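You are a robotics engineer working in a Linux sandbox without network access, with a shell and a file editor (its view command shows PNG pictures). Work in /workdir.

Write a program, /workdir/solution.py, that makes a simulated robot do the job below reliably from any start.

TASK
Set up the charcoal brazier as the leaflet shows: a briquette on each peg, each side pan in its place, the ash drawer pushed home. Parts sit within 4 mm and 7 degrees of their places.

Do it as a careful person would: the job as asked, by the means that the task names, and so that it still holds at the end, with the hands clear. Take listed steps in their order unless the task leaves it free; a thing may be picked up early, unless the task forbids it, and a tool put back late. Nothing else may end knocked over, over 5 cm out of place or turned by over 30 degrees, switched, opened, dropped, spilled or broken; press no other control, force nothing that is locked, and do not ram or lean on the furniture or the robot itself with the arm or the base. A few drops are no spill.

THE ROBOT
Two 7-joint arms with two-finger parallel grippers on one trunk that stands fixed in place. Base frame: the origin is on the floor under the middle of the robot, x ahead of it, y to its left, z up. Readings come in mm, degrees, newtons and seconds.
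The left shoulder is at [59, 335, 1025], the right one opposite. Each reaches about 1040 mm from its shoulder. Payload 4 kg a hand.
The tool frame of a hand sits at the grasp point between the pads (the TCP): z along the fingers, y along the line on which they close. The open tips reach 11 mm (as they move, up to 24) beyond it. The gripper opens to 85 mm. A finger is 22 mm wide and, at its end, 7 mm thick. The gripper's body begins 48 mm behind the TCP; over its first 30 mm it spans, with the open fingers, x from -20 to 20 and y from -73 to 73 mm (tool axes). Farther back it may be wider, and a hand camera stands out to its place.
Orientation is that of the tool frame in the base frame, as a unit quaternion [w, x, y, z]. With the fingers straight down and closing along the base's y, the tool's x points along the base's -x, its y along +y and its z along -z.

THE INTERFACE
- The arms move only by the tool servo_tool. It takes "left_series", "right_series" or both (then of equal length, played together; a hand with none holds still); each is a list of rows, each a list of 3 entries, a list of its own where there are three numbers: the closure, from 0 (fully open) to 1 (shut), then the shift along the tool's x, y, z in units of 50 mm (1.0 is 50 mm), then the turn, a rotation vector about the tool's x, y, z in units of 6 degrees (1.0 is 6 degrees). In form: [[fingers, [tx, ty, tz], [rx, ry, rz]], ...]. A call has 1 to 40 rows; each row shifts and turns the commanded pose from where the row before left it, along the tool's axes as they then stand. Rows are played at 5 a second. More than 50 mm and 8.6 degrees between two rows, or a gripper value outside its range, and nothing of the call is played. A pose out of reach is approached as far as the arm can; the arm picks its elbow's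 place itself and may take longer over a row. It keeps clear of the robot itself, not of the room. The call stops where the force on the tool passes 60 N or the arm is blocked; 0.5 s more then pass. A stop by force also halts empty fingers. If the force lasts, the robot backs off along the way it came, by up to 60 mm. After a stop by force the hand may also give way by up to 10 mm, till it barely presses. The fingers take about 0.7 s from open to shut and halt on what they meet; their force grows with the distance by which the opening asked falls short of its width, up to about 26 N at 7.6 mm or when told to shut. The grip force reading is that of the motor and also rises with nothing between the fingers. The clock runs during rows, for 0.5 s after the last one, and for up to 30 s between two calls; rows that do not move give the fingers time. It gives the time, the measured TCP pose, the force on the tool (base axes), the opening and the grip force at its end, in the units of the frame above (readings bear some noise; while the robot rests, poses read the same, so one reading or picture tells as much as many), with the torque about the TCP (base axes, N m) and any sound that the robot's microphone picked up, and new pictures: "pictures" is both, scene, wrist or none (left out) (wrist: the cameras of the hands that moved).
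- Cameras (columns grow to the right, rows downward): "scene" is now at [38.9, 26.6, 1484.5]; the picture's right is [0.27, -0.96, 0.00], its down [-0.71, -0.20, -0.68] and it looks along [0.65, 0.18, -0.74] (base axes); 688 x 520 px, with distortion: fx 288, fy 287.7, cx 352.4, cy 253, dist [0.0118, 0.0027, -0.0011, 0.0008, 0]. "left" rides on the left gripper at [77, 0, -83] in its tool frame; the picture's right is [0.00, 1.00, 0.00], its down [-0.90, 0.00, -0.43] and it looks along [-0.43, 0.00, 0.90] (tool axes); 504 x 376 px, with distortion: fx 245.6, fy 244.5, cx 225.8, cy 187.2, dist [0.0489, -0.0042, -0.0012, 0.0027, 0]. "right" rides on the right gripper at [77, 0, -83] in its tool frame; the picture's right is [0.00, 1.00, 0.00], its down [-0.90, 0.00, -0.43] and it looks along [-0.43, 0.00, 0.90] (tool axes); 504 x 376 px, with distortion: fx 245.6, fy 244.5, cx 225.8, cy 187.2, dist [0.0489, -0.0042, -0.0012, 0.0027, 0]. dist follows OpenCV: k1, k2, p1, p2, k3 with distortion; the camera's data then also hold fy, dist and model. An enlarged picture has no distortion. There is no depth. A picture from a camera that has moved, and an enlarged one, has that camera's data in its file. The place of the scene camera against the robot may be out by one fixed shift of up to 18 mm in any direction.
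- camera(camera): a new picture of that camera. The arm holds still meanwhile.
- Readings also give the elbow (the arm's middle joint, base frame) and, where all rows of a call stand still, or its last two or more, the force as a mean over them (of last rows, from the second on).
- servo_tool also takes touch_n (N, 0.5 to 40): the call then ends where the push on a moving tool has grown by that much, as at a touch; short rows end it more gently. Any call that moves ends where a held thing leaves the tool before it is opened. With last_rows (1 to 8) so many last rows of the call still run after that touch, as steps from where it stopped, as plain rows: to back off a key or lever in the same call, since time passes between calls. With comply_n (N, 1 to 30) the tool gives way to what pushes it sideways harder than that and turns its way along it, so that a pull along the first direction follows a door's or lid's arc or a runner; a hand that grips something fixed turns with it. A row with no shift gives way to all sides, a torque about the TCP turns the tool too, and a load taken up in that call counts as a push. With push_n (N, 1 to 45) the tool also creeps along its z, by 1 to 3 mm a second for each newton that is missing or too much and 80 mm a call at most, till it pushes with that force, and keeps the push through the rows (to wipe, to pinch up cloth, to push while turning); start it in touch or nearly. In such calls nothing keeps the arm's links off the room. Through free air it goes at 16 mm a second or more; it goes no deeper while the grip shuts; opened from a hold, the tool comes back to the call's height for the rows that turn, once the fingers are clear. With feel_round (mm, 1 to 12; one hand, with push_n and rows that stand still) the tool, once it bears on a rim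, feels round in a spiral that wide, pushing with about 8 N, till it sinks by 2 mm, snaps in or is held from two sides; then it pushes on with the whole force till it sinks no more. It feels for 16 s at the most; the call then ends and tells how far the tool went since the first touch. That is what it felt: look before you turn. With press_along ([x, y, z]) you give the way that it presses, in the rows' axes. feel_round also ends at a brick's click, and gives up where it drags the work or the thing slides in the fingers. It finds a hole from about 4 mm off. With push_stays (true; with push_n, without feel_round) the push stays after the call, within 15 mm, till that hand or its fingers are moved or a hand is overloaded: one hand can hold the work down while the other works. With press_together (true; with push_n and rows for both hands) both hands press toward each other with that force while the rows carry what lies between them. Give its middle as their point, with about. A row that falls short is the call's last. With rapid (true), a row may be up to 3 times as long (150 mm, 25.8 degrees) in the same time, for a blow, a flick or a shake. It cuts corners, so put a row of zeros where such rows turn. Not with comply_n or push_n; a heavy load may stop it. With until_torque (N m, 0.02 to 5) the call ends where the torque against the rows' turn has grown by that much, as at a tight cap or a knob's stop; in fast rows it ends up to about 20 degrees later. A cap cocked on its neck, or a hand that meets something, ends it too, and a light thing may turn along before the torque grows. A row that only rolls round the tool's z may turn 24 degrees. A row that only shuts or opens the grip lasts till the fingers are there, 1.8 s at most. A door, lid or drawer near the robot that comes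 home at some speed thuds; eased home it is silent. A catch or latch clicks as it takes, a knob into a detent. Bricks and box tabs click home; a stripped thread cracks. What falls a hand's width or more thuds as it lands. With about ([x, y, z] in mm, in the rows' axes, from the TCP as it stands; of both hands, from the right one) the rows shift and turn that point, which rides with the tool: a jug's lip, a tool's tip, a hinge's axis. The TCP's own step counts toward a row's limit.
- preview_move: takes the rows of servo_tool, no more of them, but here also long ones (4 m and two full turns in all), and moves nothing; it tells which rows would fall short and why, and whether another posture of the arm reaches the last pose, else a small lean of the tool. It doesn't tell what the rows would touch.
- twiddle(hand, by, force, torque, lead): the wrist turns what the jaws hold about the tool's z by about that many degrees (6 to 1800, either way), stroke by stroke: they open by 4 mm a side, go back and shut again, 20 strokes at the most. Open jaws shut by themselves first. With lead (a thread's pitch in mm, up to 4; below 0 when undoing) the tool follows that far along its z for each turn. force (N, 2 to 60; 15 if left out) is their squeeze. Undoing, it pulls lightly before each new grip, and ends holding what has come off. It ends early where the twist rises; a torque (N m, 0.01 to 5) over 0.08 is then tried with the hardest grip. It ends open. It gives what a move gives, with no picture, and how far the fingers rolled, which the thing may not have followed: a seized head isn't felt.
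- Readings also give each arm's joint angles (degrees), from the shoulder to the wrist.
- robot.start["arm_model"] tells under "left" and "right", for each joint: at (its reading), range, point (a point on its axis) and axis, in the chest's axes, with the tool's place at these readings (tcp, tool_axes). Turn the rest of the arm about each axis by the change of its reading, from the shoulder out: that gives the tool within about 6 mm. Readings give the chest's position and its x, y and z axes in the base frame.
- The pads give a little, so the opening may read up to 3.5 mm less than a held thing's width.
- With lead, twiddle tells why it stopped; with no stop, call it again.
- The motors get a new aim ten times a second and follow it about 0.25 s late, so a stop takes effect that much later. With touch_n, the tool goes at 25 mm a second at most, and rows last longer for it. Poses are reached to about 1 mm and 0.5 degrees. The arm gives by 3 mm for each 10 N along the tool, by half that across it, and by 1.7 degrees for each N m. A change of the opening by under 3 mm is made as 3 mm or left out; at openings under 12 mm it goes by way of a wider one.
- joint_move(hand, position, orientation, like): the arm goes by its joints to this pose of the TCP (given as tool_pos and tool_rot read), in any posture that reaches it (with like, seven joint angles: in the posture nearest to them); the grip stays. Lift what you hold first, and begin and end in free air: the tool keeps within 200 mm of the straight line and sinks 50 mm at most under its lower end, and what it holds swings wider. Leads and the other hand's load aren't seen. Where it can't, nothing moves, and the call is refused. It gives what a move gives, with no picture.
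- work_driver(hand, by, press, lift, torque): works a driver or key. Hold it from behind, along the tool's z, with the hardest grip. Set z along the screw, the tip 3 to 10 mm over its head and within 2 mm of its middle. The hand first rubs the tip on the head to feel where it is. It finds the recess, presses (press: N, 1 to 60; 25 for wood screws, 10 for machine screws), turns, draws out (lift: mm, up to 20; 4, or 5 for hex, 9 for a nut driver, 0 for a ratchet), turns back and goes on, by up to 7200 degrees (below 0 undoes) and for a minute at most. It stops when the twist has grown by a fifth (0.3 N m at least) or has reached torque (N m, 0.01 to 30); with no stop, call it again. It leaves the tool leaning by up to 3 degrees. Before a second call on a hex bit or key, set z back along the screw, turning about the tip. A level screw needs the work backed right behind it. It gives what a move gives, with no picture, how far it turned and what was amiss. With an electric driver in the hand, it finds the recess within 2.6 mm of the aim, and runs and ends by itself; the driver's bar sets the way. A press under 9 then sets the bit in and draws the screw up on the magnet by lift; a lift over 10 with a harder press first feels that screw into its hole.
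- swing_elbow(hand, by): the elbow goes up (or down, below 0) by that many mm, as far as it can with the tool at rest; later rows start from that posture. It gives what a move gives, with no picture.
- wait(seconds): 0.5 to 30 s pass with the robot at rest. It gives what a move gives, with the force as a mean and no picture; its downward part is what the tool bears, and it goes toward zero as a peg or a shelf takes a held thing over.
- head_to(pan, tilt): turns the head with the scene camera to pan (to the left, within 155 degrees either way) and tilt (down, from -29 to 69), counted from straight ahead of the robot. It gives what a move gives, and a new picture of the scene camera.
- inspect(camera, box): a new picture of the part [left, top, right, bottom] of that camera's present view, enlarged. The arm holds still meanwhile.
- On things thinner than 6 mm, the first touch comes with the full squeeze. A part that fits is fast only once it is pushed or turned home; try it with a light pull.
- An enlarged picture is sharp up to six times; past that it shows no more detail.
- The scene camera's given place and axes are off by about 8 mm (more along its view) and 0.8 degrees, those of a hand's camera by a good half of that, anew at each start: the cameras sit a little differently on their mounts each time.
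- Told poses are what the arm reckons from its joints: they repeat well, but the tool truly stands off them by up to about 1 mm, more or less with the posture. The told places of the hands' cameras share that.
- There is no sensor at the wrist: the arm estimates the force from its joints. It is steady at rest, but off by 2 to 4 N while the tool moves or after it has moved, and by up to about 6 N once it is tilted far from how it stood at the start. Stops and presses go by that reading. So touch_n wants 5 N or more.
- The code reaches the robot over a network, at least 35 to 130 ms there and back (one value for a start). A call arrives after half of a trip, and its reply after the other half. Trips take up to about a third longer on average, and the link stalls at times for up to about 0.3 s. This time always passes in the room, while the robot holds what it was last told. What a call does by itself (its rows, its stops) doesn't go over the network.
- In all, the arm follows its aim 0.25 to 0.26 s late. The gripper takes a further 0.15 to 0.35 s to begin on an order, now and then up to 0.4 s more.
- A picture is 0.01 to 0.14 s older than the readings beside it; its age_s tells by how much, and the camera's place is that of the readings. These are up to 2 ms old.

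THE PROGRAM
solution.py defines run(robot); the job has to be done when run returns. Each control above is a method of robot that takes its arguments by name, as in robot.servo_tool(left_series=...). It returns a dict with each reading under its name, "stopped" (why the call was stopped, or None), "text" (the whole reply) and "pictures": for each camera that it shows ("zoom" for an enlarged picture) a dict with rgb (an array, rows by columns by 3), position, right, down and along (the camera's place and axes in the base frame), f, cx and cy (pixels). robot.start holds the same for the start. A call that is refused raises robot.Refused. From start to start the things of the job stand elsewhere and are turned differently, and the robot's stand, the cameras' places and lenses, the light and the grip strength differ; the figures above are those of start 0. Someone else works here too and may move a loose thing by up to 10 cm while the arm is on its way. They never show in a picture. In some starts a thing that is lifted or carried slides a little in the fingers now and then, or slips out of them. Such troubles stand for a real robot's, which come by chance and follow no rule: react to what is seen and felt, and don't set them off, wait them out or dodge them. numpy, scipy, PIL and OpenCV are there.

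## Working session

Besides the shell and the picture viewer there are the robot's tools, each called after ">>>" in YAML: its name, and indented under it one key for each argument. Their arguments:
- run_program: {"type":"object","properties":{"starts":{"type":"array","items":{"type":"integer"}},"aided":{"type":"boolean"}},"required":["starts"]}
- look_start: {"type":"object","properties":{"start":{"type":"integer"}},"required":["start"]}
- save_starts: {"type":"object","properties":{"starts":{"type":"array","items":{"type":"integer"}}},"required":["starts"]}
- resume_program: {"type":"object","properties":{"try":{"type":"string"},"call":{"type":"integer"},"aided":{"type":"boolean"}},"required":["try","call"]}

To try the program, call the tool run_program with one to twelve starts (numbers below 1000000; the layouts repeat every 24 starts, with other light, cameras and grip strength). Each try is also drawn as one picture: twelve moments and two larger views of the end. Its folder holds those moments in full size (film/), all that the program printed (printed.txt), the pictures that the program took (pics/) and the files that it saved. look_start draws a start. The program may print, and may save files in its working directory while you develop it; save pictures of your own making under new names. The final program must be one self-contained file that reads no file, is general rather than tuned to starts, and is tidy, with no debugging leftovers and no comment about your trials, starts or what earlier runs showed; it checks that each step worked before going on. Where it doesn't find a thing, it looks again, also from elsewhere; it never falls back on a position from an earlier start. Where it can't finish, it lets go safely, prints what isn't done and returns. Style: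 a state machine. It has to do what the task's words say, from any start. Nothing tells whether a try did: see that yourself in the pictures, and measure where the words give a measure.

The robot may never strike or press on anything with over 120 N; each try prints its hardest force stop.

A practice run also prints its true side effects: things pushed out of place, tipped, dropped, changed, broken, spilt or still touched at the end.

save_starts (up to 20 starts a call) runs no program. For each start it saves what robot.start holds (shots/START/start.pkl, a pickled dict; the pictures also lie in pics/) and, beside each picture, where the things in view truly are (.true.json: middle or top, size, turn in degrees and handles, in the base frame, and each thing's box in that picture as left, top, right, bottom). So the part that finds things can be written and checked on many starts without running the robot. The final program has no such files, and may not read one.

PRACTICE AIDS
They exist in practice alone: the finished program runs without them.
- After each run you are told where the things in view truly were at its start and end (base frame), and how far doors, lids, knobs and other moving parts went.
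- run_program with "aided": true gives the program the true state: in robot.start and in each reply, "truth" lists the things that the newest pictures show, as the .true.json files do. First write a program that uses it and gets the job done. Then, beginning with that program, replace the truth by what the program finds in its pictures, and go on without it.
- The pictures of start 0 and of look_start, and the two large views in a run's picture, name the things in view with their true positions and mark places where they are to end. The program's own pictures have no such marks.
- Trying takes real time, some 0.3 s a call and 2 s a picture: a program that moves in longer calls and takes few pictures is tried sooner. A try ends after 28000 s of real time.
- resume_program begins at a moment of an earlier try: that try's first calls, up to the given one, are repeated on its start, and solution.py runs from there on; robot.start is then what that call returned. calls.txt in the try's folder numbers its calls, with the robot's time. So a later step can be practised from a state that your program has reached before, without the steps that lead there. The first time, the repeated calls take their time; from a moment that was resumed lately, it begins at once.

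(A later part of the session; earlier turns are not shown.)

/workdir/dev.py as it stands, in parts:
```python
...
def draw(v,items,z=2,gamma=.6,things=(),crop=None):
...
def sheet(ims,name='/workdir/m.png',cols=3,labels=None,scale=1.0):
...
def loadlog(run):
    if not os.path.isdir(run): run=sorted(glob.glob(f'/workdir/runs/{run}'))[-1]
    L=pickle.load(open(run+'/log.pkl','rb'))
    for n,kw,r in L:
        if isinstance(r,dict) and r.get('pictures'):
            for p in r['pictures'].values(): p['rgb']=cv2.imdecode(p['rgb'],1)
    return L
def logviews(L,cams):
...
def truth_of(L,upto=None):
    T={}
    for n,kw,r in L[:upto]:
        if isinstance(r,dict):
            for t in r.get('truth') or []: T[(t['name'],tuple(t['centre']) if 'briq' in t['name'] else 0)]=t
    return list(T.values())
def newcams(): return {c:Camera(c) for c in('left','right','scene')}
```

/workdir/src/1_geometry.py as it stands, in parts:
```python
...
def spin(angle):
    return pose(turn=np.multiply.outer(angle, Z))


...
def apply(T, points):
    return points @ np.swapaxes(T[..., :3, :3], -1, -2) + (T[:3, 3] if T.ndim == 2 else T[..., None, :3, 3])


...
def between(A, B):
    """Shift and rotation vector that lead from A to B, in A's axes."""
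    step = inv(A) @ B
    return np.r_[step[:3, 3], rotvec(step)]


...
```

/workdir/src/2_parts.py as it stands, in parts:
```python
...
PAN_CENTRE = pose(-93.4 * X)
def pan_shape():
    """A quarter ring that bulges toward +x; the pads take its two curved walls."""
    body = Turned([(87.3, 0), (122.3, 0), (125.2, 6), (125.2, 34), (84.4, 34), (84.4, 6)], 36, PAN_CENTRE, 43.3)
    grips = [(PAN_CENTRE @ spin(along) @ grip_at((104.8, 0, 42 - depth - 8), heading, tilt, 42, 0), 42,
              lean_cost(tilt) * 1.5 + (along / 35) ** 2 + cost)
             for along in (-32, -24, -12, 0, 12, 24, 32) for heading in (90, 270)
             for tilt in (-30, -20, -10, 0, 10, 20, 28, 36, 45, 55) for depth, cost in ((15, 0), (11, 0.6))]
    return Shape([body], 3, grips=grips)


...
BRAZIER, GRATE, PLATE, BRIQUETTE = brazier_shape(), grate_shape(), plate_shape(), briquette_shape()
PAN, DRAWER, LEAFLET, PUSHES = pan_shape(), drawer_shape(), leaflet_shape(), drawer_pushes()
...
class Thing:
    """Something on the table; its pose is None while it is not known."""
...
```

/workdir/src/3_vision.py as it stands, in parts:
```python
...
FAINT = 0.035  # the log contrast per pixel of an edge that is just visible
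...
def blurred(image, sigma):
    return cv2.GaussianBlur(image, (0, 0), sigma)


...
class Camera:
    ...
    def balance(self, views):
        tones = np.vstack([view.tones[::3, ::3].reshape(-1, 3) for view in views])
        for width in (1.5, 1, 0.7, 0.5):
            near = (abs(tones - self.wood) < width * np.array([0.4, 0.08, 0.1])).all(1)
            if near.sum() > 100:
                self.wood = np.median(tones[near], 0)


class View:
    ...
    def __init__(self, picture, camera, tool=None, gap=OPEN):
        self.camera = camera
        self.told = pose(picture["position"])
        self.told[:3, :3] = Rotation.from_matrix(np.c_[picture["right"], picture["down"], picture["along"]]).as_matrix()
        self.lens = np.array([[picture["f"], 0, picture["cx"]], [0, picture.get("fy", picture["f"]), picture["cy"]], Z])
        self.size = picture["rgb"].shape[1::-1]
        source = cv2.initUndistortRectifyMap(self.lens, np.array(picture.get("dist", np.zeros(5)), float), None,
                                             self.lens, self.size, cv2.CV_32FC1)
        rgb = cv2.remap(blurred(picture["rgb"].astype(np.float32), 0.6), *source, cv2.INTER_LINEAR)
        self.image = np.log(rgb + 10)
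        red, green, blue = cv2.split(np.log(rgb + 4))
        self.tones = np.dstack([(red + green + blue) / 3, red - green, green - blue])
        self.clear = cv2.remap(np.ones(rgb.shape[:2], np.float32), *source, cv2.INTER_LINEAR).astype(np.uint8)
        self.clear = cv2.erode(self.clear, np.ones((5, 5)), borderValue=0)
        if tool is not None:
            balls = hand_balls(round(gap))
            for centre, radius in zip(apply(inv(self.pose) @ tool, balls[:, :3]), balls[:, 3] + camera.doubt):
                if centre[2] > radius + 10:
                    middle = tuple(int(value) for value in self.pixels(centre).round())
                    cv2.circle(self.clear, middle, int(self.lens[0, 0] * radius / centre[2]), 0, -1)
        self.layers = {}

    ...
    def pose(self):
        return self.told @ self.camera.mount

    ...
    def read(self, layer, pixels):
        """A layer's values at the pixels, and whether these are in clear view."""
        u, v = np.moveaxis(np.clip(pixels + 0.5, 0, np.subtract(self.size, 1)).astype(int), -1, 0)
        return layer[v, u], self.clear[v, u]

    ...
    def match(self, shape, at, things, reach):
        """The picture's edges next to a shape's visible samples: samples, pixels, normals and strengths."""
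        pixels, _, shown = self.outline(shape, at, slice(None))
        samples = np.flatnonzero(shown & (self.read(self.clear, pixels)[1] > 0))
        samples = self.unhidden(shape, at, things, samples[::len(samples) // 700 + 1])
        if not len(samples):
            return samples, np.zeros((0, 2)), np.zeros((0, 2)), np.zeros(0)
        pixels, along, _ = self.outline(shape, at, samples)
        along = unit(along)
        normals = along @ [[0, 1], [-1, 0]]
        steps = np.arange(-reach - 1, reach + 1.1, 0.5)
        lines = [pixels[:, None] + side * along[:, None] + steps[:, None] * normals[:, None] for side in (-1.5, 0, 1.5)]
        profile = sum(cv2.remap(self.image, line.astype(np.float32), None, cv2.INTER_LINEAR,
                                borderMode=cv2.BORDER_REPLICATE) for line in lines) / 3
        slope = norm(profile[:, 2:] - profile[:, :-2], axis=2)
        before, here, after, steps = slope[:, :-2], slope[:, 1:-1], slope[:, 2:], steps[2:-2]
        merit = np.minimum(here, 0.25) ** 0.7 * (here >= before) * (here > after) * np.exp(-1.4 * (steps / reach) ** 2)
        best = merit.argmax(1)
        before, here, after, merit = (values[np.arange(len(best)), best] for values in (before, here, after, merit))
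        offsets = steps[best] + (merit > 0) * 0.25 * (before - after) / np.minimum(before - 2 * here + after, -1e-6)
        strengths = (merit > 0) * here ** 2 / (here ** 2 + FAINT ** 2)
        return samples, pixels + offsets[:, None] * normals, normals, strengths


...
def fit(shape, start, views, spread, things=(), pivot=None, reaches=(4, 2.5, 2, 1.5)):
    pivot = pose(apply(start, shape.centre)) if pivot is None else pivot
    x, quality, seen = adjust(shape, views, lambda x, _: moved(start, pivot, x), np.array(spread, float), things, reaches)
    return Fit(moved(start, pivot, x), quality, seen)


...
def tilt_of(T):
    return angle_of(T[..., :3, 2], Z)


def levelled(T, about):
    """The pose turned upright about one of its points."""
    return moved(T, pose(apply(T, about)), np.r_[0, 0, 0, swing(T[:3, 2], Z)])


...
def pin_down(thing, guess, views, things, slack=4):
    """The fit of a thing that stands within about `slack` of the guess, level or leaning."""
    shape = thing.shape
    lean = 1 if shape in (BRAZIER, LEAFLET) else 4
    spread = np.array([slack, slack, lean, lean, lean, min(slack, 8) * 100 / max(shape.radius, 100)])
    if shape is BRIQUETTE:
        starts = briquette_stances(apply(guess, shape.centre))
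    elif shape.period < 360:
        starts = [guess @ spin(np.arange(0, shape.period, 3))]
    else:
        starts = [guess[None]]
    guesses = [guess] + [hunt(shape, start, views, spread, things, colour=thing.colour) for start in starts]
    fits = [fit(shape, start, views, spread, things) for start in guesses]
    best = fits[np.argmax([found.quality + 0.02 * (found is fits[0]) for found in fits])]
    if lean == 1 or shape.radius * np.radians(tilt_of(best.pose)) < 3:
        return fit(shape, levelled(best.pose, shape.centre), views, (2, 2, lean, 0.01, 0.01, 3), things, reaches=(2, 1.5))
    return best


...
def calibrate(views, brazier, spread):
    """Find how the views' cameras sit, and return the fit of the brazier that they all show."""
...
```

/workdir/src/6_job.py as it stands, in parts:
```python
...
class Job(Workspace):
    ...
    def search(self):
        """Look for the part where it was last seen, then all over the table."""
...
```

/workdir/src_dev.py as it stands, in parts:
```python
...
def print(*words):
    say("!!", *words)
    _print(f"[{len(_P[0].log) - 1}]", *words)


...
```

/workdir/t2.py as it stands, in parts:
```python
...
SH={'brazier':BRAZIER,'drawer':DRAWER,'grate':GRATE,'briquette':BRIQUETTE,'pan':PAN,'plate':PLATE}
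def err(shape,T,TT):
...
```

>>> run_program:
  starts: [0,13]
  aided: true

```text
start 0: the program ran to its end; ended at 1191 s after 690 calls; force stops 0; side effects: brazier drawer is still touched; picture: runs/009_start0/film.png
truly, at the start (base frame, mm): charcoal brazier middle [737.0, 207.0, 794.0], turned -90.0 degrees; ash drawer middle [607.0, 598.0, 765.0], turned -98.0 degrees; fire grate middle [717.0, 464.0, 770.0], turned -98.0 degrees; charcoal briquette middle [540.0, -194.0, 766.0], turned 82.0 degrees; charcoal briquette middle [645.0, -285.0, 756.0], turned -102.0 degrees; charcoal briquette middle [617.0, -188.0, 766.0], turned -69.0 degrees; charcoal briquette middle [563.0, -249.0, 766.0], turned 90.0 degrees; charcoal briquette middle [753.0, -251.0, 766.0], turned -33.0 degrees; charcoal briquette middle [884.0, -230.0, 762.0], turned 2.0 degrees; corn side pan middle [730.0, -52.0, 766.0], turned -89.0 degrees; kimchi side pan middle [574.0, -54.0, 766.0], turned -89.0 degrees; garlic side pan middle [879.0, -89.0, 765.0], turned -168.0 degrees; chilli side pan middle [652.0, -53.0, 766.0], turned -89.0 degrees; domed grill plate middle [807.0, 599.0, 772.0], turned -98.0 degrees
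truly, at the end (base frame, mm): charcoal brazier middle [737.0, 207.0, 794.0], turned -90.0 degrees; ash drawer middle [258.0, 745.0, 1117.0], turned 64.0 degrees; corn side pan middle [643.0, 206.0, 843.0], turned -90.0 degrees; kimchi side pan middle [736.0, 114.0, 843.0], turned 0.0 degrees; garlic side pan middle [831.0, 207.0, 843.0], turned 89.0 degrees; chilli side pan middle [738.0, 301.0, 843.0], turned 180.0 degrees; domed grill plate middle [737.0, 207.0, 866.0], turned -165.0 degrees
[640] ash drawer: it caught on the way in
[643] ash drawer: it caught on the way in
[649] ash drawer: it caught on the way in
[654] ash drawer: it caught on the way in
[660] ash drawer: it caught on the way in
[664] ash drawer: it caught on the way in
[670] ash drawer: it caught on the way in
[675] ash drawer: it caught on the way in
[678] ash drawer: it caught on the way in
[682] ash drawer: it caught on the way in
[688] ash drawer: it caught on the way in
[690] Not done: ash drawer
[690] calls 691 cpu 75

start 13: the program ran to its end; ended at 937 s after 569 calls; force stops 0; side effects: brazier drawer is still touched; picture: runs/009_start13/film.png
truly, at the start (base frame, mm): charcoal brazier middle [414.0, 704.0, 794.0], turned -45.0 degrees; ash drawer middle [22.0, 891.0, 765.0], turned -51.0 degrees; fire grate middle [195.0, 879.0, 770.0], turned -51.0 degrees; charcoal briquette middle [552.0, 314.0, 766.0], turned -48.0 degrees; charcoal briquette middle [600.0, 252.0, 764.0], turned 161.0 degrees; charcoal briquette middle [616.0, 386.0, 766.0], turned -62.0 degrees; charcoal briquette middle [705.0, 391.0, 766.0], turned -15.0 degrees; charcoal briquette middle [716.0, 461.0, 766.0], turned -4.0 degrees; charcoal briquette middle [833.0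, 590.0, 758.0], turned -80.0 degrees; corn side pan middle [592.0, 525.0, 766.0], turned -48.0 degrees; kimchi side pan middle [476.0, 421.0, 766.0], turned -48.0 degrees; garlic side pan middle [650.0, 577.0, 766.0], turned -48.0 degrees; chilli side pan middle [534.0, 473.0, 766.0], turned -48.0 degrees; domed grill plate middle [104.0, 1045.0, 772.0], turned -143.0 degrees; pan board middle [605.0, 462.0, 744.0], turned -48.0 degrees
truly, at the end (base frame, mm): charcoal brazier middle [414.0, 704.0, 794.0], turned -45.0 degrees; ash drawer middle [59.0, 614.0, 1096.0], turned -90.0 degrees; corn side pan middle [348.0, 637.0, 843.0], turned -45.0 degrees; kimchi side pan middle [480.0, 638.0, 843.0], turned 44.0 degrees; garlic side pan middle [481.0, 768.0, 843.0], turned 135.0 degrees; chilli side pan middle [349.0, 769.0, 843.0], turned -135.0 degrees; domed grill plate middle [414.0, 704.0, 866.0], turned 164.0 degrees; grate board middle [133.0, 936.0, 744.0], turned -51.0 degrees
[124] briquette 3: the grip missed
[516] ash drawer: it caught on the way in
[522] ash drawer: it caught on the way in
[528] ash drawer: it caught on the way in
[533] ash drawer: it caught on the way in
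[539] ash drawer: it caught on the way in
[544] ash drawer: it caught on the way in
[547] ash drawer: it caught on the way in
[551] ash drawer: it caught on the way in
[557] ash drawer: it caught on the way in
[561] ash drawer: it caught on the way in
[567] ash drawer: it caught on the way in
[569] Not done: ash drawer
[569] calls 570 cpu 66
```

```bash
cd /workdir && grep '    ' runs/009_start0/trace.txt | cut -c1-150 | sed 's/    / /' | awk 'NR>14' | head -170
```

```text
[49] find briquette 1 0.88 q0.60 seen1.00 at[ 754.  -250.2  747.8] yaw26.8 tilt0.0
[49] find fire grate 0.84 q0.64 seen0.99 at[716.8 464.2 747.6] yaw22.2 tilt0.0
[70] brazier q0.70 seen0.42 at[736.7 206.3 741.2] yaw-90.0 tilt0.0 [ 1.3  2.1 -1.4 -0.  -0.2 -0.1] [ 0.3  2.4  1.5 -0.7  0.3  0.3]
[76] examine fire grate q0.82 seen0.99 at[716.2 463.6 748.2] yaw22.3 tilt0.0
[76] miss fire grate [-257.3  -20.4  -49. ] -7.7 0.0
[76] move left tilt10 w14 at[ 1. -1. 21.] c0.1 off0
[80] near q0.85 seen0.85 at[716.3 463.6 748.5] yaw22.2 tilt0.1 [ 0.1  0.   0.3  0.1  0.1 -0. ]
[84] gap 13.6 26.4
[88] in hand q0.80 seen0.61 at[736.9 206.  828.7] yaw29.7 tilt0.1 [ 0.1 -0.1  1.7  0.2  0.2  0. ]
[88] base q0.75 seen0.28 at[736.7 206.3 741.4] yaw-89.9 tilt0.0 [ 0.  -0.   0.1 -0.  -0.   0.1]
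[92] lowered 0.9 stopped in row 11 (left hand): the force on the tool changed by as much as was asked; the commanded pose now lies on the row's lin
[101] examine fire grate q0.83 seen0.98 at[737.1 206.2 797. ] yaw30.1 tilt0.0
[101] miss fire grate [ 0.1  0.4 -0.2] 0.1 0.0
[109] examine briquette 6 q0.58 seen1.00 at[ 617.2 -187.5  748.8] yaw51.2 tilt0.0
[109] miss briquette 6 [  51.3 -401.   -56.2] 21.1 0.0
[109] move left tilt20 w32 at[-0. -3. 16.] c0.2 off-0
[116] near q0.86 seen1.00 at[ 616.9 -187.6  748.5] yaw51.8 tilt0.2 [-0.3  0.2 -0.3  0.2 -0.1  0.6]
[122] gap 32.0 26.0
[126] in hand q0.78 seen0.56 at[772.3 186.8 826.9] yaw90.3 tilt0.4 [-0.  -0.7 -0.4 -0.6 -0.1  0.1]
[126] base q0.83 seen0.43 at[737.2 206.3 797. ] yaw30.1 tilt0.0 [0.1 0.1 0.  0.  0.  0. ]
[129] lowered -0.6 None [-1.3 -0.1  2.2] 32.0
[138] examine briquette 6 q0.84 seen1.00 at[772.4 185.3 804.4] yaw90.9 tilt0.0
[138] miss briquette 6 [ 0.  -0.6 -0.6] 0.8 0.0
[146] examine briquette 5 q0.56 seen1.00 at[ 540.7 -192.7  748.1] yaw22.0 tilt0.0
[146] miss briquette 5 [-411.  -246.6  -56.9] -8.1 0.0
[146] move left tilt12 w32 at[-0. -2. 16.] c1.0 off0
[153] near q0.82 seen1.00 at[ 539.7 -193.5  747.8] yaw21.7 tilt0.2 [-1.2 -0.4 -0.3  0.2  0.1 -0.3]
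[157] gap 32.0 25.4
[161] in hand q0.76 seen0.57 at[770.9 227.7 828.2] yaw150.0 tilt0.4 [ 0.3  0.1  0.6 -0.3  0.   0.1]
[161] base q0.76 seen0.43 at[736.9 206.3 797. ] yaw30.1 tilt0.0 [-0.1  0.2  0.   0.   0.   0. ]
[164] lowered -0.2 None [0.  0.5 1.8] 32.0
[173] examine briquette 5 q0.81 seen0.95 at[773.1 227.2 804.7] yaw150.7 tilt0.0
[173] miss briquette 5 [ 0.7  0.1 -0.3] 0.6 0.0
[181] examine briquette 1 q0.61 seen1.00 at[ 753.5 -250.   749.3] yaw27.7 tilt0.0
[181] miss briquette 1 [415.2  15.6 -55.7] -2.4 0.0
[181] move right tilt12 w32 at[ 2. -1. 16.] c5.0 via[612.  82. 741.]
[185] near q0.62 seen1.00 at[ 752.2 -250.3  748.9] yaw27.9 tilt0.2 [-1.4  0.4 -0.4  0.1  0.1  0.1]
[191] gap 32.0 26.1
[195] in hand q0.66 seen0.59 at[610.2  80.5 760.3] yaw45.3 tilt0.5 [-1.4  1.  -1.8  0.3  0.4  0.1]
[198] lowered -0.9 stopped in row 11 (right hand): the force on the tool changed by as much as was asked; the commanded pose now lies on the row's 
[207] examine briquette 1 q0.53 seen1.00 at[613.3  81.8 740.7] yaw45.0 tilt0.0
[207] miss briquette 1 [  83.2 -124.1  -64.3] 14.9 0.0
[207] move left tilt6 w32 at[ 1.  0. 16.] c0.7 off0
[214] near q0.88 seen1.00 at[612.6  80.9 740.4] yaw45.1 tilt0.3 [-1.1 -0.1 -0.3 -0.   0.3  0.1]
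[220] gap 32.0 25.6
[224] in hand q0.81 seen0.60 at[736.5 165.6 829.1] yaw30.2 tilt0.1 [-0.2 -0.1  0.6 -0.2 -0.  -0. ]
[224] base q0.85 seen0.66 at[737.  206.2 797.1] yaw30.2 tilt0.0 [-0.1  0.1  0.1  0.   0.   0.1]
[226] lowered 0.0 None [-1.8  1.5  3.2] 32.0
[235] examine briquette 1 q0.81 seen0.86 at[737.3 165.5 804. ] yaw29.6 tilt0.0
[235] miss briquette 1 [-0.3  0.1 -1. ] -0.5 0.0
[244] examine briquette 2 q0.62 seen1.00 at[ 879.  -230.1  745.3] yaw2.1 tilt14.3
[244] miss briquette 2 [-477.2 -145.6  -60.2] -28.0 14.3
[244] move right tilt38 w32 at[ 6.  3. 17.] c6.2 via[587. 132. 741.]
[248] near q0.68 seen1.00 at[ 878.7 -231.   745. ] yaw1.8 tilt14.5 [-0.2 -1.  -0.4  0.4  0.1 -0.3]
[257] gap 32.0 26.1
[261] in hand q0.63 seen0.56 at[588.4 132.6 761. ] yaw14.9 tilt0.3 [-0.1 -0.3 -1.3  0.1 -0.   0. ]
[263] lowered -0.5 stopped in row 10 (right hand): the force on the tool changed by as much as was asked; the commanded pose now lies on the row's 
[272] examine briquette 2 q0.58 seen1.00 at[586.7 131.5 740.6] yaw18.2 tilt0.0
[272] neighbour kimchi pan q0.34 seen0.35 at[572.5 -56.6 745.5] yaw-179.0 tilt5.6
[272] find kimchi pan 0.49 q0.69 seen0.41 at[573.5 -57.2 745.4] yaw-178.5 tilt4.5
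[272] find kimchi pan 0.45 q0.32 seen0.48 at[581.4 -18.6 745.1] yaw161.2 tilt9.7
[272] miss briquette 2 [-115.5  150.6  -64.4] -11.9 0.0
[272] move left tilt6 w32 at[ 1.  0. 16.] c0.3 off0
[278] near q0.83 seen0.72 at[586.3 131.4 740.2] yaw17.5 tilt0.3 [-0.4  0.  -0.4 -0.2 -0.3 -0.7]
[285] gap 32.0 25.8
[289] in hand q0.80 seen0.61 at[736.9 246.9 829. ] yaw-89.7 tilt0.3 [ 0.1 -0.2 -0.3 -0.   0.  -0. ]
[289] base q0.81 seen0.54 at[737.1 205.8 797. ] yaw30.2 tilt0.0 [-0.2 -0.3  0.   0.   0.   0.1]
[290] lowered -0.4 None [-1.5  0.8  2.9] 32.0
[299] examine briquette 2 q0.82 seen1.00 at[736.5 246.8 804.7] yaw-89.5 tilt0.0
[299] miss briquette 2 [-0.4  0.5 -0.3] 0.4 0.0
[307] examine briquette 3 q0.58 seen1.00 at[ 563.5 -248.4  748.3] yaw30.8 tilt0.0
[307] miss briquette 3 [337.2 306.2 -56.7] 0.7 0.0
[307] move left tilt12 w32 at[-0. -2. 16.] c0.8 off0
[314] near q0.84 seen1.00 at[ 562.6 -249.3  747.9] yaw30.2 tilt0.1 [-1.2 -0.3 -0.4  0.1  0.  -0.6]
[321] gap 32.0 25.7
[325] in hand q0.76 seen0.57 at[700.7 186.6 828.8] yaw90.3 tilt0.2 [-0.   0.4  1.3  0.   0.1  0.1]
[325] base q0.80 seen0.47 at[737.1 206.3 797. ] yaw30.1 tilt0.0 [ 0.   0.1  0.   0.  -0.   0. ]
[329] lowered 0.4 None [0.5 1.2 2.8] 32.0
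[338] examine briquette 3 q0.79 seen1.00 at[701.4 185.3 804.8] yaw89.7 tilt0.0
[338] miss briquette 3 [ 0.4  0.1 -0.2] -0.4 0.0
[346] examine briquette 4 q0.60 seen1.00 at[ 639.1 -301.6  756.9] yaw50.4 tilt89.1
[346] miss briquette 4 [-205.5  471.5  -65.9] 20.3 89.1
[346] move right tilt51 w37 at[ 3. -0. 16.] c7.8 via[612. 107. 741.]
[350] near q0.60 seen1.00 at[ 651.6 -265.8  757.6] yaw24.2 tilt90.3 [-0.1  0.7 -1.9 -0.2 -0.6  0. ]
[356] gap 36.8 25.7
[361] in hand q0.80 seen0.75 at[612.7 106.  760.9] yaw-0.0 tilt0.9 [ 0.6  0.1  1.  -0.1 -0.7 -0. ]
[365] lowered -0.4 stopped in row 9 (right hand): the force on the tool changed by as much as was asked; the commanded pose now lies on the row's l
[374] examine briquette 4 q0.69 seen1.00 at[612.9 106.2 740.7] yaw0.8 tilt0.0
[374] miss briquette 4 [ 16.9 148.6 -64.3] -29.3 0.0
[374] move left tilt6 w32 at[ 1.  0. 16.] c0.6 off0
[381] near q0.76 seen0.22 at[612.9 106.4 740.6] yaw0.5 tilt0.1 [ 0.   0.2 -0.1 -0.  -0.1 -0.3]
[390] gap 32.0 26.1
[394] in hand q0.84 seen0.60 at[701.2 226.6 829. ] yaw29.9 tilt0.4 [-0.5  0.2 -0.4 -0.2  0.5  0.1]
[394] base q0.72 seen0.35 at[737.  206.3 797. ] yaw30.1 tilt0.0 [-0.1  0.2  0.   0.  -0.   0. ]
[396] lowered 0.3 stopped in row 9 (left hand): the force on the tool changed by as much as was asked; the commanded pose now lies on the row's lin
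[405] examine briquette 4 q0.83 seen0.91 at[701.1 226.9 804.8] yaw29.9 tilt0.0
[405] miss briquette 4 [ 0.5  0.  -0.2] -0.2 0.0
[413] examine kimchi pan q0.64 seen0.97 at[570.4 -53.2 748.2] yaw-179.5 tilt9.1
[413] miss kimchi pan [ 166.1 -163.7  -77.3] -89.5 9.1
[413] move left tilt15 w42 at[  9. -22.  19.] c1.2 off11
[420] near q0.72 seen0.84 at[570.4 -53.6 747.8] yaw-179.1 tilt9.0 [-0.   0.4 -0.4 -0.   0.1  0.4]
[427] gap 44.4 25.3
[431] in hand q0.48 seen0.60 at[737.5 113.6 857.6] yaw-89.9 tilt0.3 [ 0.1  0.4 -1.3 -0.6  0.1  0.1]
[431] base q0.65 seen0.08 at[736.7 206.4 741.2] yaw-89.9 tilt0.0 [-0.1 -0.1 -0.   0.   0.   0.1]
[435] lowered 1.4 None [-0.3 -0.4 -1.7] 42.8
[444] examine kimchi pan q0.78 seen0.79 at[736.  113.1 826. ] yaw-89.8 tilt0.0
[444] miss kimchi pan [-0.2 -0.7  0.8] 0.2 0.0
[450] examine corn pan q0.69 seen0.95 at[732.4 -50.9 746.5] yaw-179.7 tilt3.5
[450] miss corn pan [-88.1 257.8 -78.8] 0.3 3.5
[450] move left tilt19 w42 at[ 9. 22. 23.] c2.1 off9
[454] near q0.74 seen0.78 at[732.2 -50.2 746.3] yaw-179.7 tilt3.5 [ 0.2 -0.7 -0.2 -0.1 -0.1 -0. ]
[463] gap 43.2 26.0
[467] in hand q0.59 seen0.39 at[642.5 207.8 859.8] yaw-179.7 tilt2.3 [ 0.3 -1.   1.4 -2.1 -0.4  0.2]
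[467] base q0.71 seen0.15 at[736.6 206.6 741.2] yaw-90.0 tilt0.0 [-0.3 -0.1 -0.  -0.  -0.  -0. ]
[471] lowered 1.2 None [ 0.3 -0.8 -1. ] 43.2
[480] examine corn pan q0.82 seen0.81 at[643.8 204.7 826.1] yaw-179.3 tilt0.0
[480] miss corn pan [-0.5  1.5  0.9] 0.6 0.0
[486] examine chilli pan q0.78 seen0.95 at[650.6 -52.4 748. ] yaw-179.7 tilt4.0
[486] miss chilli pan [-351.9   85.   -77.2] 90.3 4.0
[486] move left tilt4 w42 at[11.  0. 19.] c2.0 off9
[490] near q0.68 seen0.86 at[650.5 -51.9 748. ] yaw179.3 tilt3.6 [ 0.  -0.6 -0.  -0.1  0.3 -1. ]
[497] gap 43.2 25.5
[501] in hand q0.44 seen0.60 at[735.5 300.  857. ] yaw90.5 tilt0.8 [-0.   0.1 -0.3 -0.9 -0.   0.2]
[501] base q0.71 seen0.14 at[736.9 206.4 741.3] yaw-90.0 tilt0.0 [-0.2  0.2  0.1  0.  -0.  -0.1]
[505] lowered 0.8 None [-1.2  0.8 -2.5] 43.2
[514] examine chilli pan q0.85 seen0.80 at[736.9 300.  826.7] yaw90.0 tilt0.0
[514] miss chilli pan [ 0.3 -0.2  1.5] -0.1 0.0
[522] examine garlic pan q0.60 seen0.94 at[877.  -88.2 749.5] yaw100.8 tilt7.2
[522] miss garlic pan [  48.8 -295.5  -75.9] 100.8 7.2
[522] move right tilt32 w42 at[ 9. 22. 19.] c8.6 via[762. -18. 749.]
[526] near q0.56 seen0.90 at[877.3 -88.6 749.5] yaw101.0 tilt7.1 [-0.5 -0.2  0.1 -0.1  0.   0.2]
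[533] gap 42.8 26.1
[537] in hand q0.24 seen0.67 at[762.2 -18.2 768.4] yaw74.4 tilt1.0 [-0.4  0.9  0.3 -1.  -0.2 -0.3]
[541] lowered 4.2 stopped in row 9 (right hand): the force on the tool changed by as much as was asked; the commanded pose now lies on the row's li
[550] examine garlic pan q0.61 seen0.98 at[760.8 -21.3 744.5] yaw71.2 tilt6.0
[550] miss garlic pan [ -67.7 -227.1  -80.8] 71.2 6.0
[550] move left tilt22 w42 at[-5. 56. 23.] c3.4 off11
[557] near q0.57 seen0.94 at[760.9 -22.3 744.4] yaw70.5 tilt6.0 [-0.9 -0.4 -0.2 -0.   0.1 -0.7]
[562] gap 42.8 25.7
[566] in hand q0.54 seen0.73 at[830.7 205.6 857.3] yaw-0.3 tilt0.7 [ 0.  -0.4 -0.1 -0.5 -0.4 -0.2]
[566] base q0.66 seen0.11 at[736.5 206.2 741.2] yaw-90.0 tilt0.0 [ 0.1 -0.2 -0.   0.  -0.  -0. ]
[570] lowered 0.7 None [-0.9  0.4 -2.1] 42.8
[579] examine garlic pan q0.74 seen0.74 at[827.  206.6 825. ] yaw-1.2 tilt4.7
[579] miss garlic pan [-1.7  0.2 -0.3] -1.2 4.7
[585] examine grill plate q0.95 seen0.51 at[806.1 598.8 748.5] yaw7.3 tilt0.0
[585] miss grill plate [-392.5   69.6  -94.7] 7.2 0.0
[585] move left tilt30 w20 at[ 4. -0. 32.] c0.4 off-0
[589] near q0.96 seen0.74 at[805.9 599.1 748.5] yaw7.3 tilt0.1 [-0.2  0.3  0.   0.1  0.   0. ]
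[597] gap 19.2 25.4
[601] in hand q0.93 seen0.63 at[736.4 205.2 860.4] yaw-59.7 tilt0.5 [ 0.8  0.1  0.4  0.1 -0.4  0.1]
[601] base q0.46 seen0.03 at[736.7 206.4 741.2] yaw-89.9 tilt0.0 [-0.1 -0.  -0.   0.   0.   0.1]
[605] lowered -0.4 None [ 0.2 -0.1 -0.8] 19.2
[614] examine grill plate q0.87 seen0.51 at[736.5 206.3 842.5] yaw-59.9 tilt0.0
[614] miss grill plate [-0.1 -0.2 -0.7] 0.1 0.0
[620] examine ash drawer q0.66 seen0.41 at[606.3 597.9 747.6] yaw-97.7 tilt0.0
[620] miss ash drawer [-339.7 -130.3   -5.7] -7.7 0.0
[620] move left tilt0 w16 at[-87.  -0.   9.] c1.8 off1
[624] near q0.65 seen0.27 at[606.8 597.4 747.6] yaw-97.6 tilt0.1 [ 0.4  0.6  0.   0.1 -0.1  0.1]
[632] gap 16.0 25.4
[636] in hand q0.29 seen0.21 at[736.1 436.1 755. ] yaw-90.2 tilt0.0 [-0.3 -0.  -0.5  0.   0.  -0. ]
[636] base q0.00 seen0.00 at[736.7 206.3 741.2] yaw-90.0 tilt0.0 [ 0.  0. -0. -0.  0. -0.]
[639] lowered 145.4 stopped in row 5 (left hand): the force on the tool changed by as much as was asked; the commanded pose now lies on the row's l
[641] in hand q0.29 seen0.21 at[737.  435.8 755.4] yaw-90.0 tilt0.3 [ 0.1  0.1  0.   0.1 -0.2  0.1]
[641] base q0.00 seen0.00 at[736.7 206.3 741.2] yaw-90.0 tilt0.0 [ 0.  0. -0. -0.  0. -0.]
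[642] lowered 145.7 stopped in row 4 (left hand): the force on the tool changed by as much as was asked; the commanded pose now lies on the row's l
[644] in hand q0.28 seen0.21 at[736.8 436.5 754.5] yaw-90.2 tilt0.6 [-0.3  0.  -0.6  0.   0.3  0. ]
[644] base q0.00 seen0.00 at[736.7 206.3 741.2] yaw-90.0 tilt0.0 [ 0.  0. -0. -0.  0. -0.]
[648] lowered 145.5 stopped in row 5 (left hand): the force on the tool changed by as much as was asked; the commanded pose now lies on the row's l
[650] in hand q0.28 seen0.21 at[736.8 436.2 753.6] yaw-89.9 tilt0.1 [-0.4  0.2 -0.7  0.1 -0.1  0.1]
[650] base q0.00 seen0.00 at[736.7 206.3 741.2] yaw-90.0 tilt0.0 [ 0.  0. -0. -0.  0. -0.]
```

View /workdir/runs/009_start0/film.png

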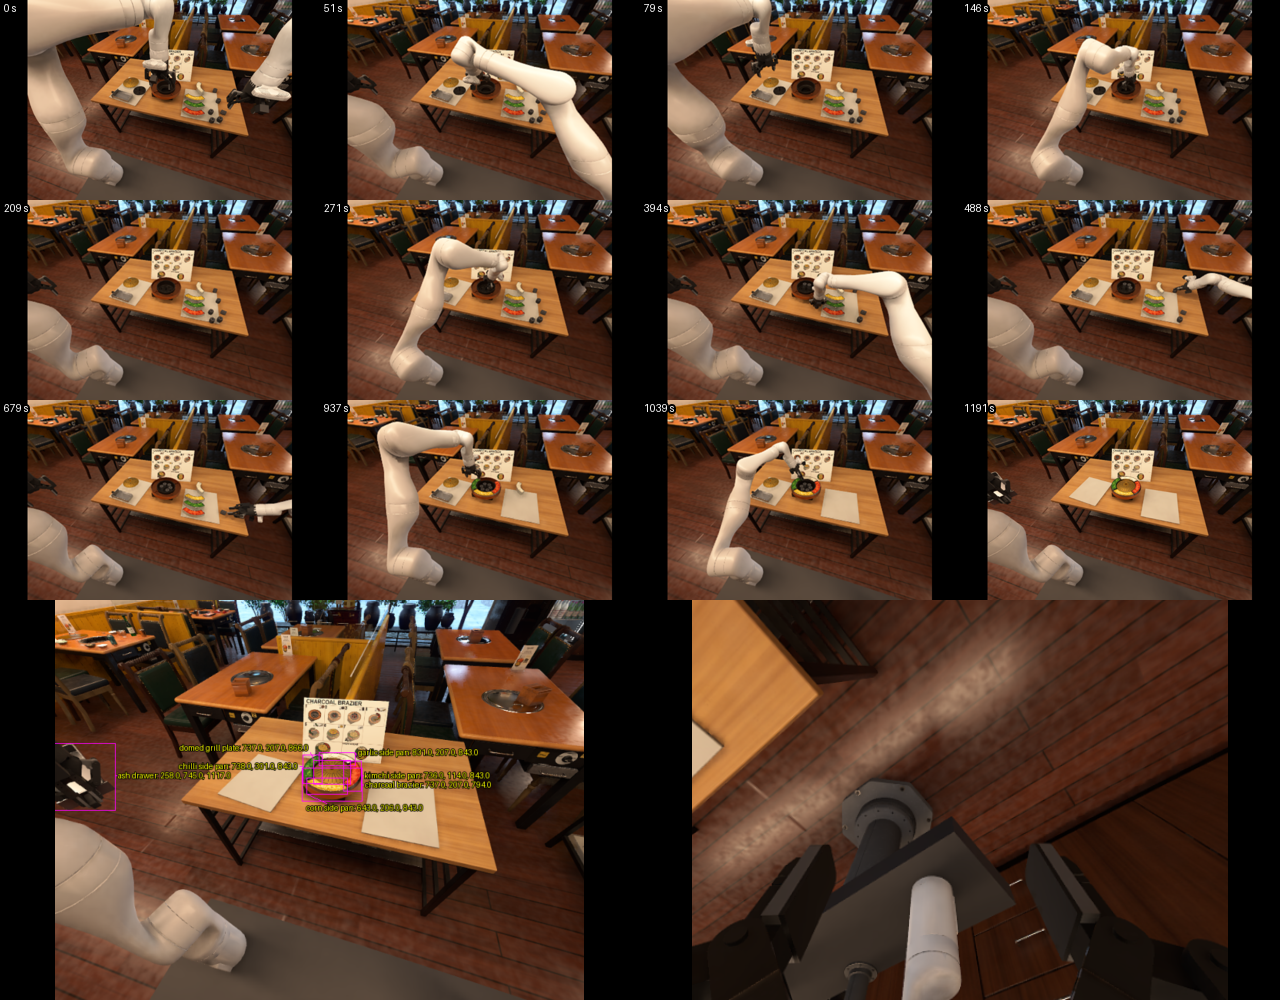

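```bash
cd /workdir && cat > t5.py <<'E'
from t2 import *
L=loadlog(sys.argv[1]); a,b=map(int,sys.argv[2:4]); h=sys.argv[4]
for i in range(a,b):
    n,kw,r=L[i]
    if n=='servo_tool':
        rows=kw.get(h+'_series',[]); print(i,len(rows),kw.get('touch_n'),r[h+'_tool_pos'],r[h+'_ft_force'],r[h+'_ft_torque'],r[h+'_finger_gap'],(r['stopped'] or '')[:60], [ (t['centre'],t['tilt']) for t in r.get('truth',[]) if 'drawer' in t['name']])
    else: print(i,n)
E
python3 t5.py 009_start0 633 644 left; python3 - <<'E'
import sys; sys.path.insert(0,'/workdir')
from t2 import *
L=loadlog('009_start0'); print(L[639][2]['text'][:900])
cams=newcams(); cams['left'].mount=pose([1.3,2.1,-1.4],[0,-.2,-.1]); cams['right'].mount=pose([.3,2.4,1.5],[-.7,.3,.3])
for c in cams.values(): c.doubt=3
V={v.call:v for v in logviews(L,cams)}
ks=[k for k in V if 406<k<=413]; T=pose([573.6,-54,748])@spin(-179); T2=pose([570.4,-53.2,748.2])@spin(-179.5)
sheet([draw(V[k],[(PAN,T)],3,.8,crop=(apply(T,20*Z),120)) for k in ks]+[draw(V[636],[],1,.7)],cols=3,scale=.72)
E
```

```text
633 4 None [617.3, 684.2, 805.3] [-1.1, 0.0, -2.5] [0.03, -0.22, -0.07] 16.0  [([606.0, 598.0, 790.0], 0)]
634 preview_move
635 21 None [736.4, 522.8, 788.9] [-1.4, -0.7, -2.6] [0.25, -0.34, -0.04] 16.0  [([736.0, 442.0, 799.0], 17)]
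636 camera
637 2 None [736.6, 523.0, 787.9] [-1.5, -0.7, -2.8] [0.24, -0.37, -0.04] 16.0  [([736.0, 442.0, 798.0], 17)]
638 2 None [736.7, 523.2, 788.6] [-1.5, -0.3, -2.6] [0.15, -0.37, -0.08] 16.0  [([737.0, 442.0, 799.0], 17)]
639 40 6 [736.3, 520.7, 788.2] [-1.4, 1.0, -3.6] [0.05, -0.4, -0.04] 16.0 stopped in row 5 (left hand): the force on the tool changed  [([737.0, 440.0, 798.0], 17)]
640 2 None [736.9, 522.9, 788.7] [-1.1, -0.8, -2.7] [0.21, -0.32, -0.06] 16.0  [([736.0, 442.0, 799.0], 17)]
641 camera
642 40 6 [736.1, 521.0, 789.1] [-1.0, 0.7, -3.3] [0.09, -0.22, 0.0] 16.0 stopped in row 4 (left hand): the force on the tool changed  [([736.0, 440.0, 799.0], 17)]
643 2 None [737.2, 523.1, 788.8] [-1.3, -0.4, -3.0] [0.12, -0.21, -0.01] 16.0  [([737.0, 442.0, 799.0], 17)]
t: 1140.3
left_tool_pos: [736.3, 520.7, 788.2]
left_tool_rot: [-0.001, 0.71, -0.705, -0.001]
left_ft_force: [-1.4, 1.0, -3.6]
left_ft_torque: [0.05, -0.4, -0.04]
left_finger_gap: 16.0
left_grip_force: 25.6
left_joint angles: [-24.3, 74.5, -41.0, 31.4, 40.0, 81.4, 93.7]
left_elbow: [426.1, 502.9, 1140.9]
right_tool_pos: [363.6, -556.2, 1103.1]
right_tool_rot: [-0.001, 0.949, -0.316, 0.0]
right_ft_force: [1.2, 2.0, 1.2]
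right_ft_torque: [-0.02, 0.15, 0.04]
right_finger_gap: 85.2
right_grip_force: 0.1
right_joint angles: [-31.9, 8.8, 6.2, 86.4, -1.1, 84.9, 1.3]
right_elbow: [111.9, -368.8, 1441.2]
left joints allow a turn about the tool's z of: [80.0, -280.0]
chest position: [0.1, -0.0, 1024.9]
chest axes: [[1.0, 0.0, 0.0], [0.0, 1.0, 0.0], [0.0, 0.0, 1.0]]
head pan, tilt: [15.7, 47.4]
stopped in row 5 (left hand): the force on the tool changed by as much as was asked; the commanded pose no
```

View /workdir/m.png

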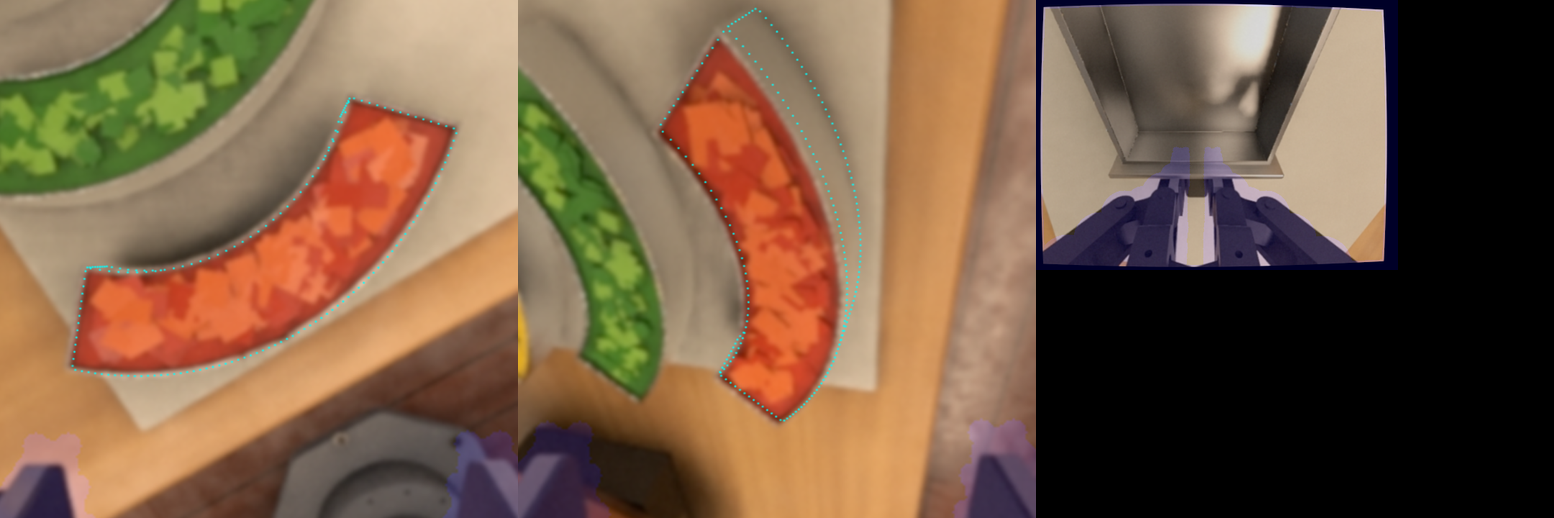

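```bash
cd /workdir && cat > t6.py <<'E'
"""re-run calibration and all 'examine' fits of runs, compare with truth"""
from t2 import *
import re,dev
COL={'kimchi':'red','corn':'yellow','chilli':'green','garlic':'white','grill':'brass','ash':'steel','fire':'dark','briquette':'dark'}
def shape_of(name): return BRIQUETTE if name.startswith('briq') else SH[name.split()[-1]]
def setup(run):
    run=sorted(glob.glob(f'runs/{run}'))[-1]; L=loadlog(run); tr=open(run+'/trace.txt').read().splitlines()
    m=[re.match(r'\[(\d+)\] +brazier q\S+ \S+ at\[(.*?)\] yaw(\S+)',l) for l in tr]; m=[x for x in m if x][1]
    n=int(m[1]); B=pose([float(x) for x in m[2].split()])@spin(float(m[3])); cams=newcams(); V=[v for v in logviews(L[:n+1],cams)]
    for c in('left','right'): cams[c].balance([v for v in V[:6] if v.camera.name==c])
    f=calibrate(V[:6],B,10); V=logviews(L[:n+1],cams); f=calibrate(V,f.pose,3)
    print(run,round(f.quality,2),err(BRAZIER,f.pose,truth_of(L)),*[between(np.eye(4),cams[c].mount) for c in('left','right')])
    return L,tr,cams,f.pose
if __name__=='__main__':
  for run in sys.argv[2:]:
    L,tr,cams,B=setup(run); V=logviews(L,cams); br=Thing('b',BRAZIER); br.pose=B
    for l in tr:
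        m=re.match(r'\[(\d+)\] +examine (.*) q(\S+) \S+ at\[(.*?)\] yaw(\S+) tilt(\S+)',l)
        if m and re.search(sys.argv[1],m[2]):
            n=int(m[1]); vs=[v for v in V if v.call<=n][-2:]; t=Thing(m[2],shape_of(m[2]),colour=COL[m[2].split()[0]])
            g=pose([float(x) for x in m[4].split()])@spin(float(m[5]))
            if g[2,3]>790 and t.shape is BRIQUETTE and n%3: continue
            f=pin_down(t,g,vs,[br]); print(f'  {n} {m[2][:9]:9s} z{g[2,3]:.0f} q{m[3]}->{f.quality:.2f}',err(t.shape,f.pose,L[n][2]['truth']))
E
python3 - <<'E'
s=open('/workdir/src/3_vision.py').read()
s=s.replace('''        profile = sum(cv2.remap(self.image, line.astype(np.float32), None, cv2.INTER_LINEAR,
                                borderMode=cv2.BORDER_REPLICATE) for line in lines) / 3
        slope = norm(profile[:, 2:] - profile[:, :-2], axis=2)
        before, here, after, steps = slope[:, :-2], slope[:, 1:-1], slope[:, 2:], steps[2:-2]
        merit = np.minimum(here, 0.25) ** 0.7 * (here >= before) * (here > after) * np.exp(-1.4 * (steps / reach) ** 2)
        best = merit.argmax(1)
        before, here, after, merit = (values[np.arange(len(best)), best] for values in (before, here, after, merit))
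        offsets = steps[best] + (merit > 0) * 0.25 * (before - after) / np.minimum(before - 2 * here + after, -1e-6)
        strengths = (merit > 0) * here ** 2 / (here ** 2 + FAINT ** 2)
''','''        profile = sum(cv2.remap(self.rgb, line.astype(np.float32), None, cv2.INTER_LINEAR,
                                borderMode=cv2.BORDER_REPLICATE) for line in lines) / 3
        slope = norm(profile[:, 2:] - profile[:, :-2], axis=2)
        before, here, after, steps = slope[:, :-2], slope[:, 1:-1], slope[:, 2:], steps[2:-2]
        contrast = (here >= before) * (here > after) * here / (profile[:, 2:-2].mean(2) + 10)
        best = (np.minimum(contrast, 0.25) ** 0.7 * np.exp(-1.4 * (steps / reach) ** 2)).argmax(1)
        before, here, after, contrast = (values[np.arange(len(best)), best] for values in (before, here, after, contrast))
        offsets = steps[best] + (contrast > 0) * 0.25 * (before - after) / np.minimum(before - 2 * here + after, -1e-6)
        strengths = contrast ** 2 / (contrast ** 2 + FAINT ** 2)
''')
s=s.replace("        rgb = cv2.remap(blurred(","        self.rgb = rgb = cv2.remap(blurred(")
s=s.replace('''    if lean == 1 or shape.radius * np.radians(tilt_of(best.pose)) < 3:
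        return fit(shape, levelled(best.pose, shape.centre), views, (2, 2, lean, 0.01, 0.01, 3), things, reaches=(2, 1.5))
    return best
''','''    if tilt_of(best.pose) > 12:
        return best
    level = fit(shape, levelled(best.pose, shape.centre), views, (2, 2, lean, 0.01, 0.01, 3), things, reaches=(3, 2, 1.5))
    return level if lean == 1 or level.quality > best.quality - 0.025 else best
''')
open('/workdir/src/3_vision.py','w').write(s)
s=open('/workdir/src/2_parts.py').read()
s=s.replace("(125.2, 6), (125.2, 34), (84.4, 34), (84.4, 6)], 36, PAN_CENTRE, 43.3)","(125.2, 6), (124.4, 34), (85.2, 34), (84.4, 6)], 36, PAN_CENTRE, 43)")
open('/workdir/src/2_parts.py','w').write(s)
E
python3 t6.py . 009_start0 009_start13
```

```text
runs/009_start0 0.71 d[-0.3 -0.7  3.3] yaw0.1 tilt0/0 [ 1.24  2.11 -1.35 -0.02 -0.16 -0.15] [ 0.2   2.29  1.77 -0.74  0.29  0.35]
  76 fire grat z748 q0.82->0.82 d[-0.9 -0.5  0.7] yaw0.3 tilt0/0
  101 fire grat z797 q0.83->0.84 d[-0.9  0.2  0.9] yaw0.1 tilt0/0
  109 briquette z749 q0.58->0.79 d[-0.   0.6  1.4] yaw0.2 tilt2/0
  138 briquette z804 q0.84->0.89 d[-0.6 -0.6  0.2] yaw0.8 tilt0/0
  146 briquette z748 q0.56->0.73 d[0.9 1.6 0.2] yaw-0.2 tilt1/0
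  181 briquette z749 q0.61->0.73 d[0.7 0.9 1.7] yaw0.5 tilt1/0
  207 briquette z741 q0.53->0.69 d[ 0.4 -0.5  1.9] yaw-1.3 tilt2/0
  244 briquette z745 q0.62->0.66 d[-0.7  0.3  1. ] yaw0.2 tilt15/16
  272 briquette z741 q0.58->0.67 d[-0.5 -0.8  1.4] yaw3.0 tilt0/0
  307 briquette z748 q0.58->0.71 d[0.6 0.9 0.5] yaw1.3 tilt0/0
  346 briquette z757 q0.60->0.23 d[-0.6 -1.3 10.8] yaw5.1 tilt27/90
  374 briquette z741 q0.69->0.82 d[ 0.1 -0.9  1.2] yaw0.8 tilt1/0
  405 briquette z805 q0.83->0.89 d[-0.9 -0.2  0.6] yaw-0.2 tilt0/0
  413 kimchi pa z748 q0.64->0.65 d[0.2 1.  2.1] yaw-0.6 tilt2/0
  444 kimchi pa z826 q0.78->0.75 d[-0.9 -0.3 -1.4] yaw0.1 tilt0/0
  450 corn pan  z746 q0.69->0.74 d[-0.2 -0.  -0.7] yaw-1.1 tilt2/0
  480 corn pan  z826 q0.82->0.70 d[ 1.2 -1.1  1.4] yaw0.2 tilt0/0
  486 chilli pa z748 q0.78->0.72 d[-0.3  1.4  0.6] yaw-1.2 tilt0/0
  514 chilli pa z827 q0.85->0.78 d[-0.1  0.4  1.4] yaw-0.8 tilt0/0
  522 garlic pa z750 q0.60->0.57 d[-2.6  0.3  1.6] yaw-0.5 tilt8/5
  550 garlic pa z744 q0.61->0.66 d[-0.7  0.  -4.9] yaw1.7 tilt2/0
  579 garlic pa z825 q0.74->0.76 d[-2.1 -0.3 -0.6] yaw0.1 tilt3/0
  585 grill pla z748 q0.95->0.93 d[-1.  -0.2  1.2] yaw0.3 tilt0/0
  614 grill pla z842 q0.87->0.90 d[-0.6 -0.6  1.1] yaw0.1 tilt0/0
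  620 ash drawe z748 q0.66->0.69 d[-0.8 -0.2  0.1] yaw0.3 tilt0/0
runs/009_start13 0.69 d[0.  0.3 3.4] yaw-0.6 tilt0/0 [ 0.05 -1.27  5.45 -0.05  0.39 -0.21] [ 2.46 -4.22  5.68  0.06 -0.02  0.14]
  77 fire grat z748 q0.80->0.74 d[-0.2  0.5  0. ] yaw-0.1 tilt0/0
  103 fire grat z797 q0.77->0.81 d[0.6 0.4 1. ] yaw0.3 tilt0/0
  109 briquette z748 q0.86->0.88 d[-0.6  0.7  0.2] yaw0.3 tilt0/0
  131 briquette z761 q0.17->0.28 d[-13.1  87.1  20.7] yaw-1.3 tilt91/0
  167 briquette z748 q0.84->0.84 d[-0.3  0.2  0.8] yaw-0.1 tilt0/0
  200 briquette z748 q0.84->0.83 d[0.3 0.2 0. ] yaw-0.1 tilt0/0
  225 briquette z804 q0.83->0.86 d[ 0.6  0.3 -0.1] yaw0.7 tilt0/0
  231 briquette z748 q0.78->0.84 d[-0.3  0.1  0.5] yaw-0.3 tilt0/0
  258 briquette z805 q0.85->0.89 d[0.2 0.3 0.7] yaw-0.2 tilt0/0
  264 briquette z740 q0.84->0.83 d[-0.4  0.8  0.6] yaw-0.1 tilt0/0
  299 briquette z747 q0.83->0.83 d[ 0.1 -0.2 -0.5] yaw-2.4 tilt23/23
  332 kimchi pa z746 q0.73->0.76 d[-1.3  0.5 -0.4] yaw-0.7 tilt0/0
  358 kimchi pa z827 q0.78->0.81 d[-0.   0.1 -1.2] yaw0.1 tilt2/0
  364 corn pan  z747 q0.79->0.75 d[-0.2  0.2 -2.7] yaw-0.5 tilt3/0
  392 corn pan  z825 q0.80->0.71 d[-0.9  1.3  1.5] yaw-0.8 tilt2/0
  398 chilli pa z748 q0.75->0.78 d[-1.7  1.1 -0.1] yaw-1.1 tilt1/0
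  426 chilli pa z826 q0.84->0.83 d[-0.3  1.4  0.3] yaw-0.4 tilt0/0
  432 garlic pa z748 q0.75->0.72 d[-2.4 -1.   1. ] yaw-1.1 tilt8/0
  458 garlic pa z826 q0.75->0.73 d[-0.1  2.9 -0.2] yaw1.5 tilt0/0
  464 grill pla z748 q0.92->0.89 d[0.3 1.  0.8] yaw0.3 tilt0/0
  491 grill pla z843 q0.89->0.93 d[-0.1  1.   1.6] yaw0.2 tilt0/0
  497 ash drawe z748 q0.63->0.66 d[-0.   0.9  1.1] yaw0.0 tilt0/0
```

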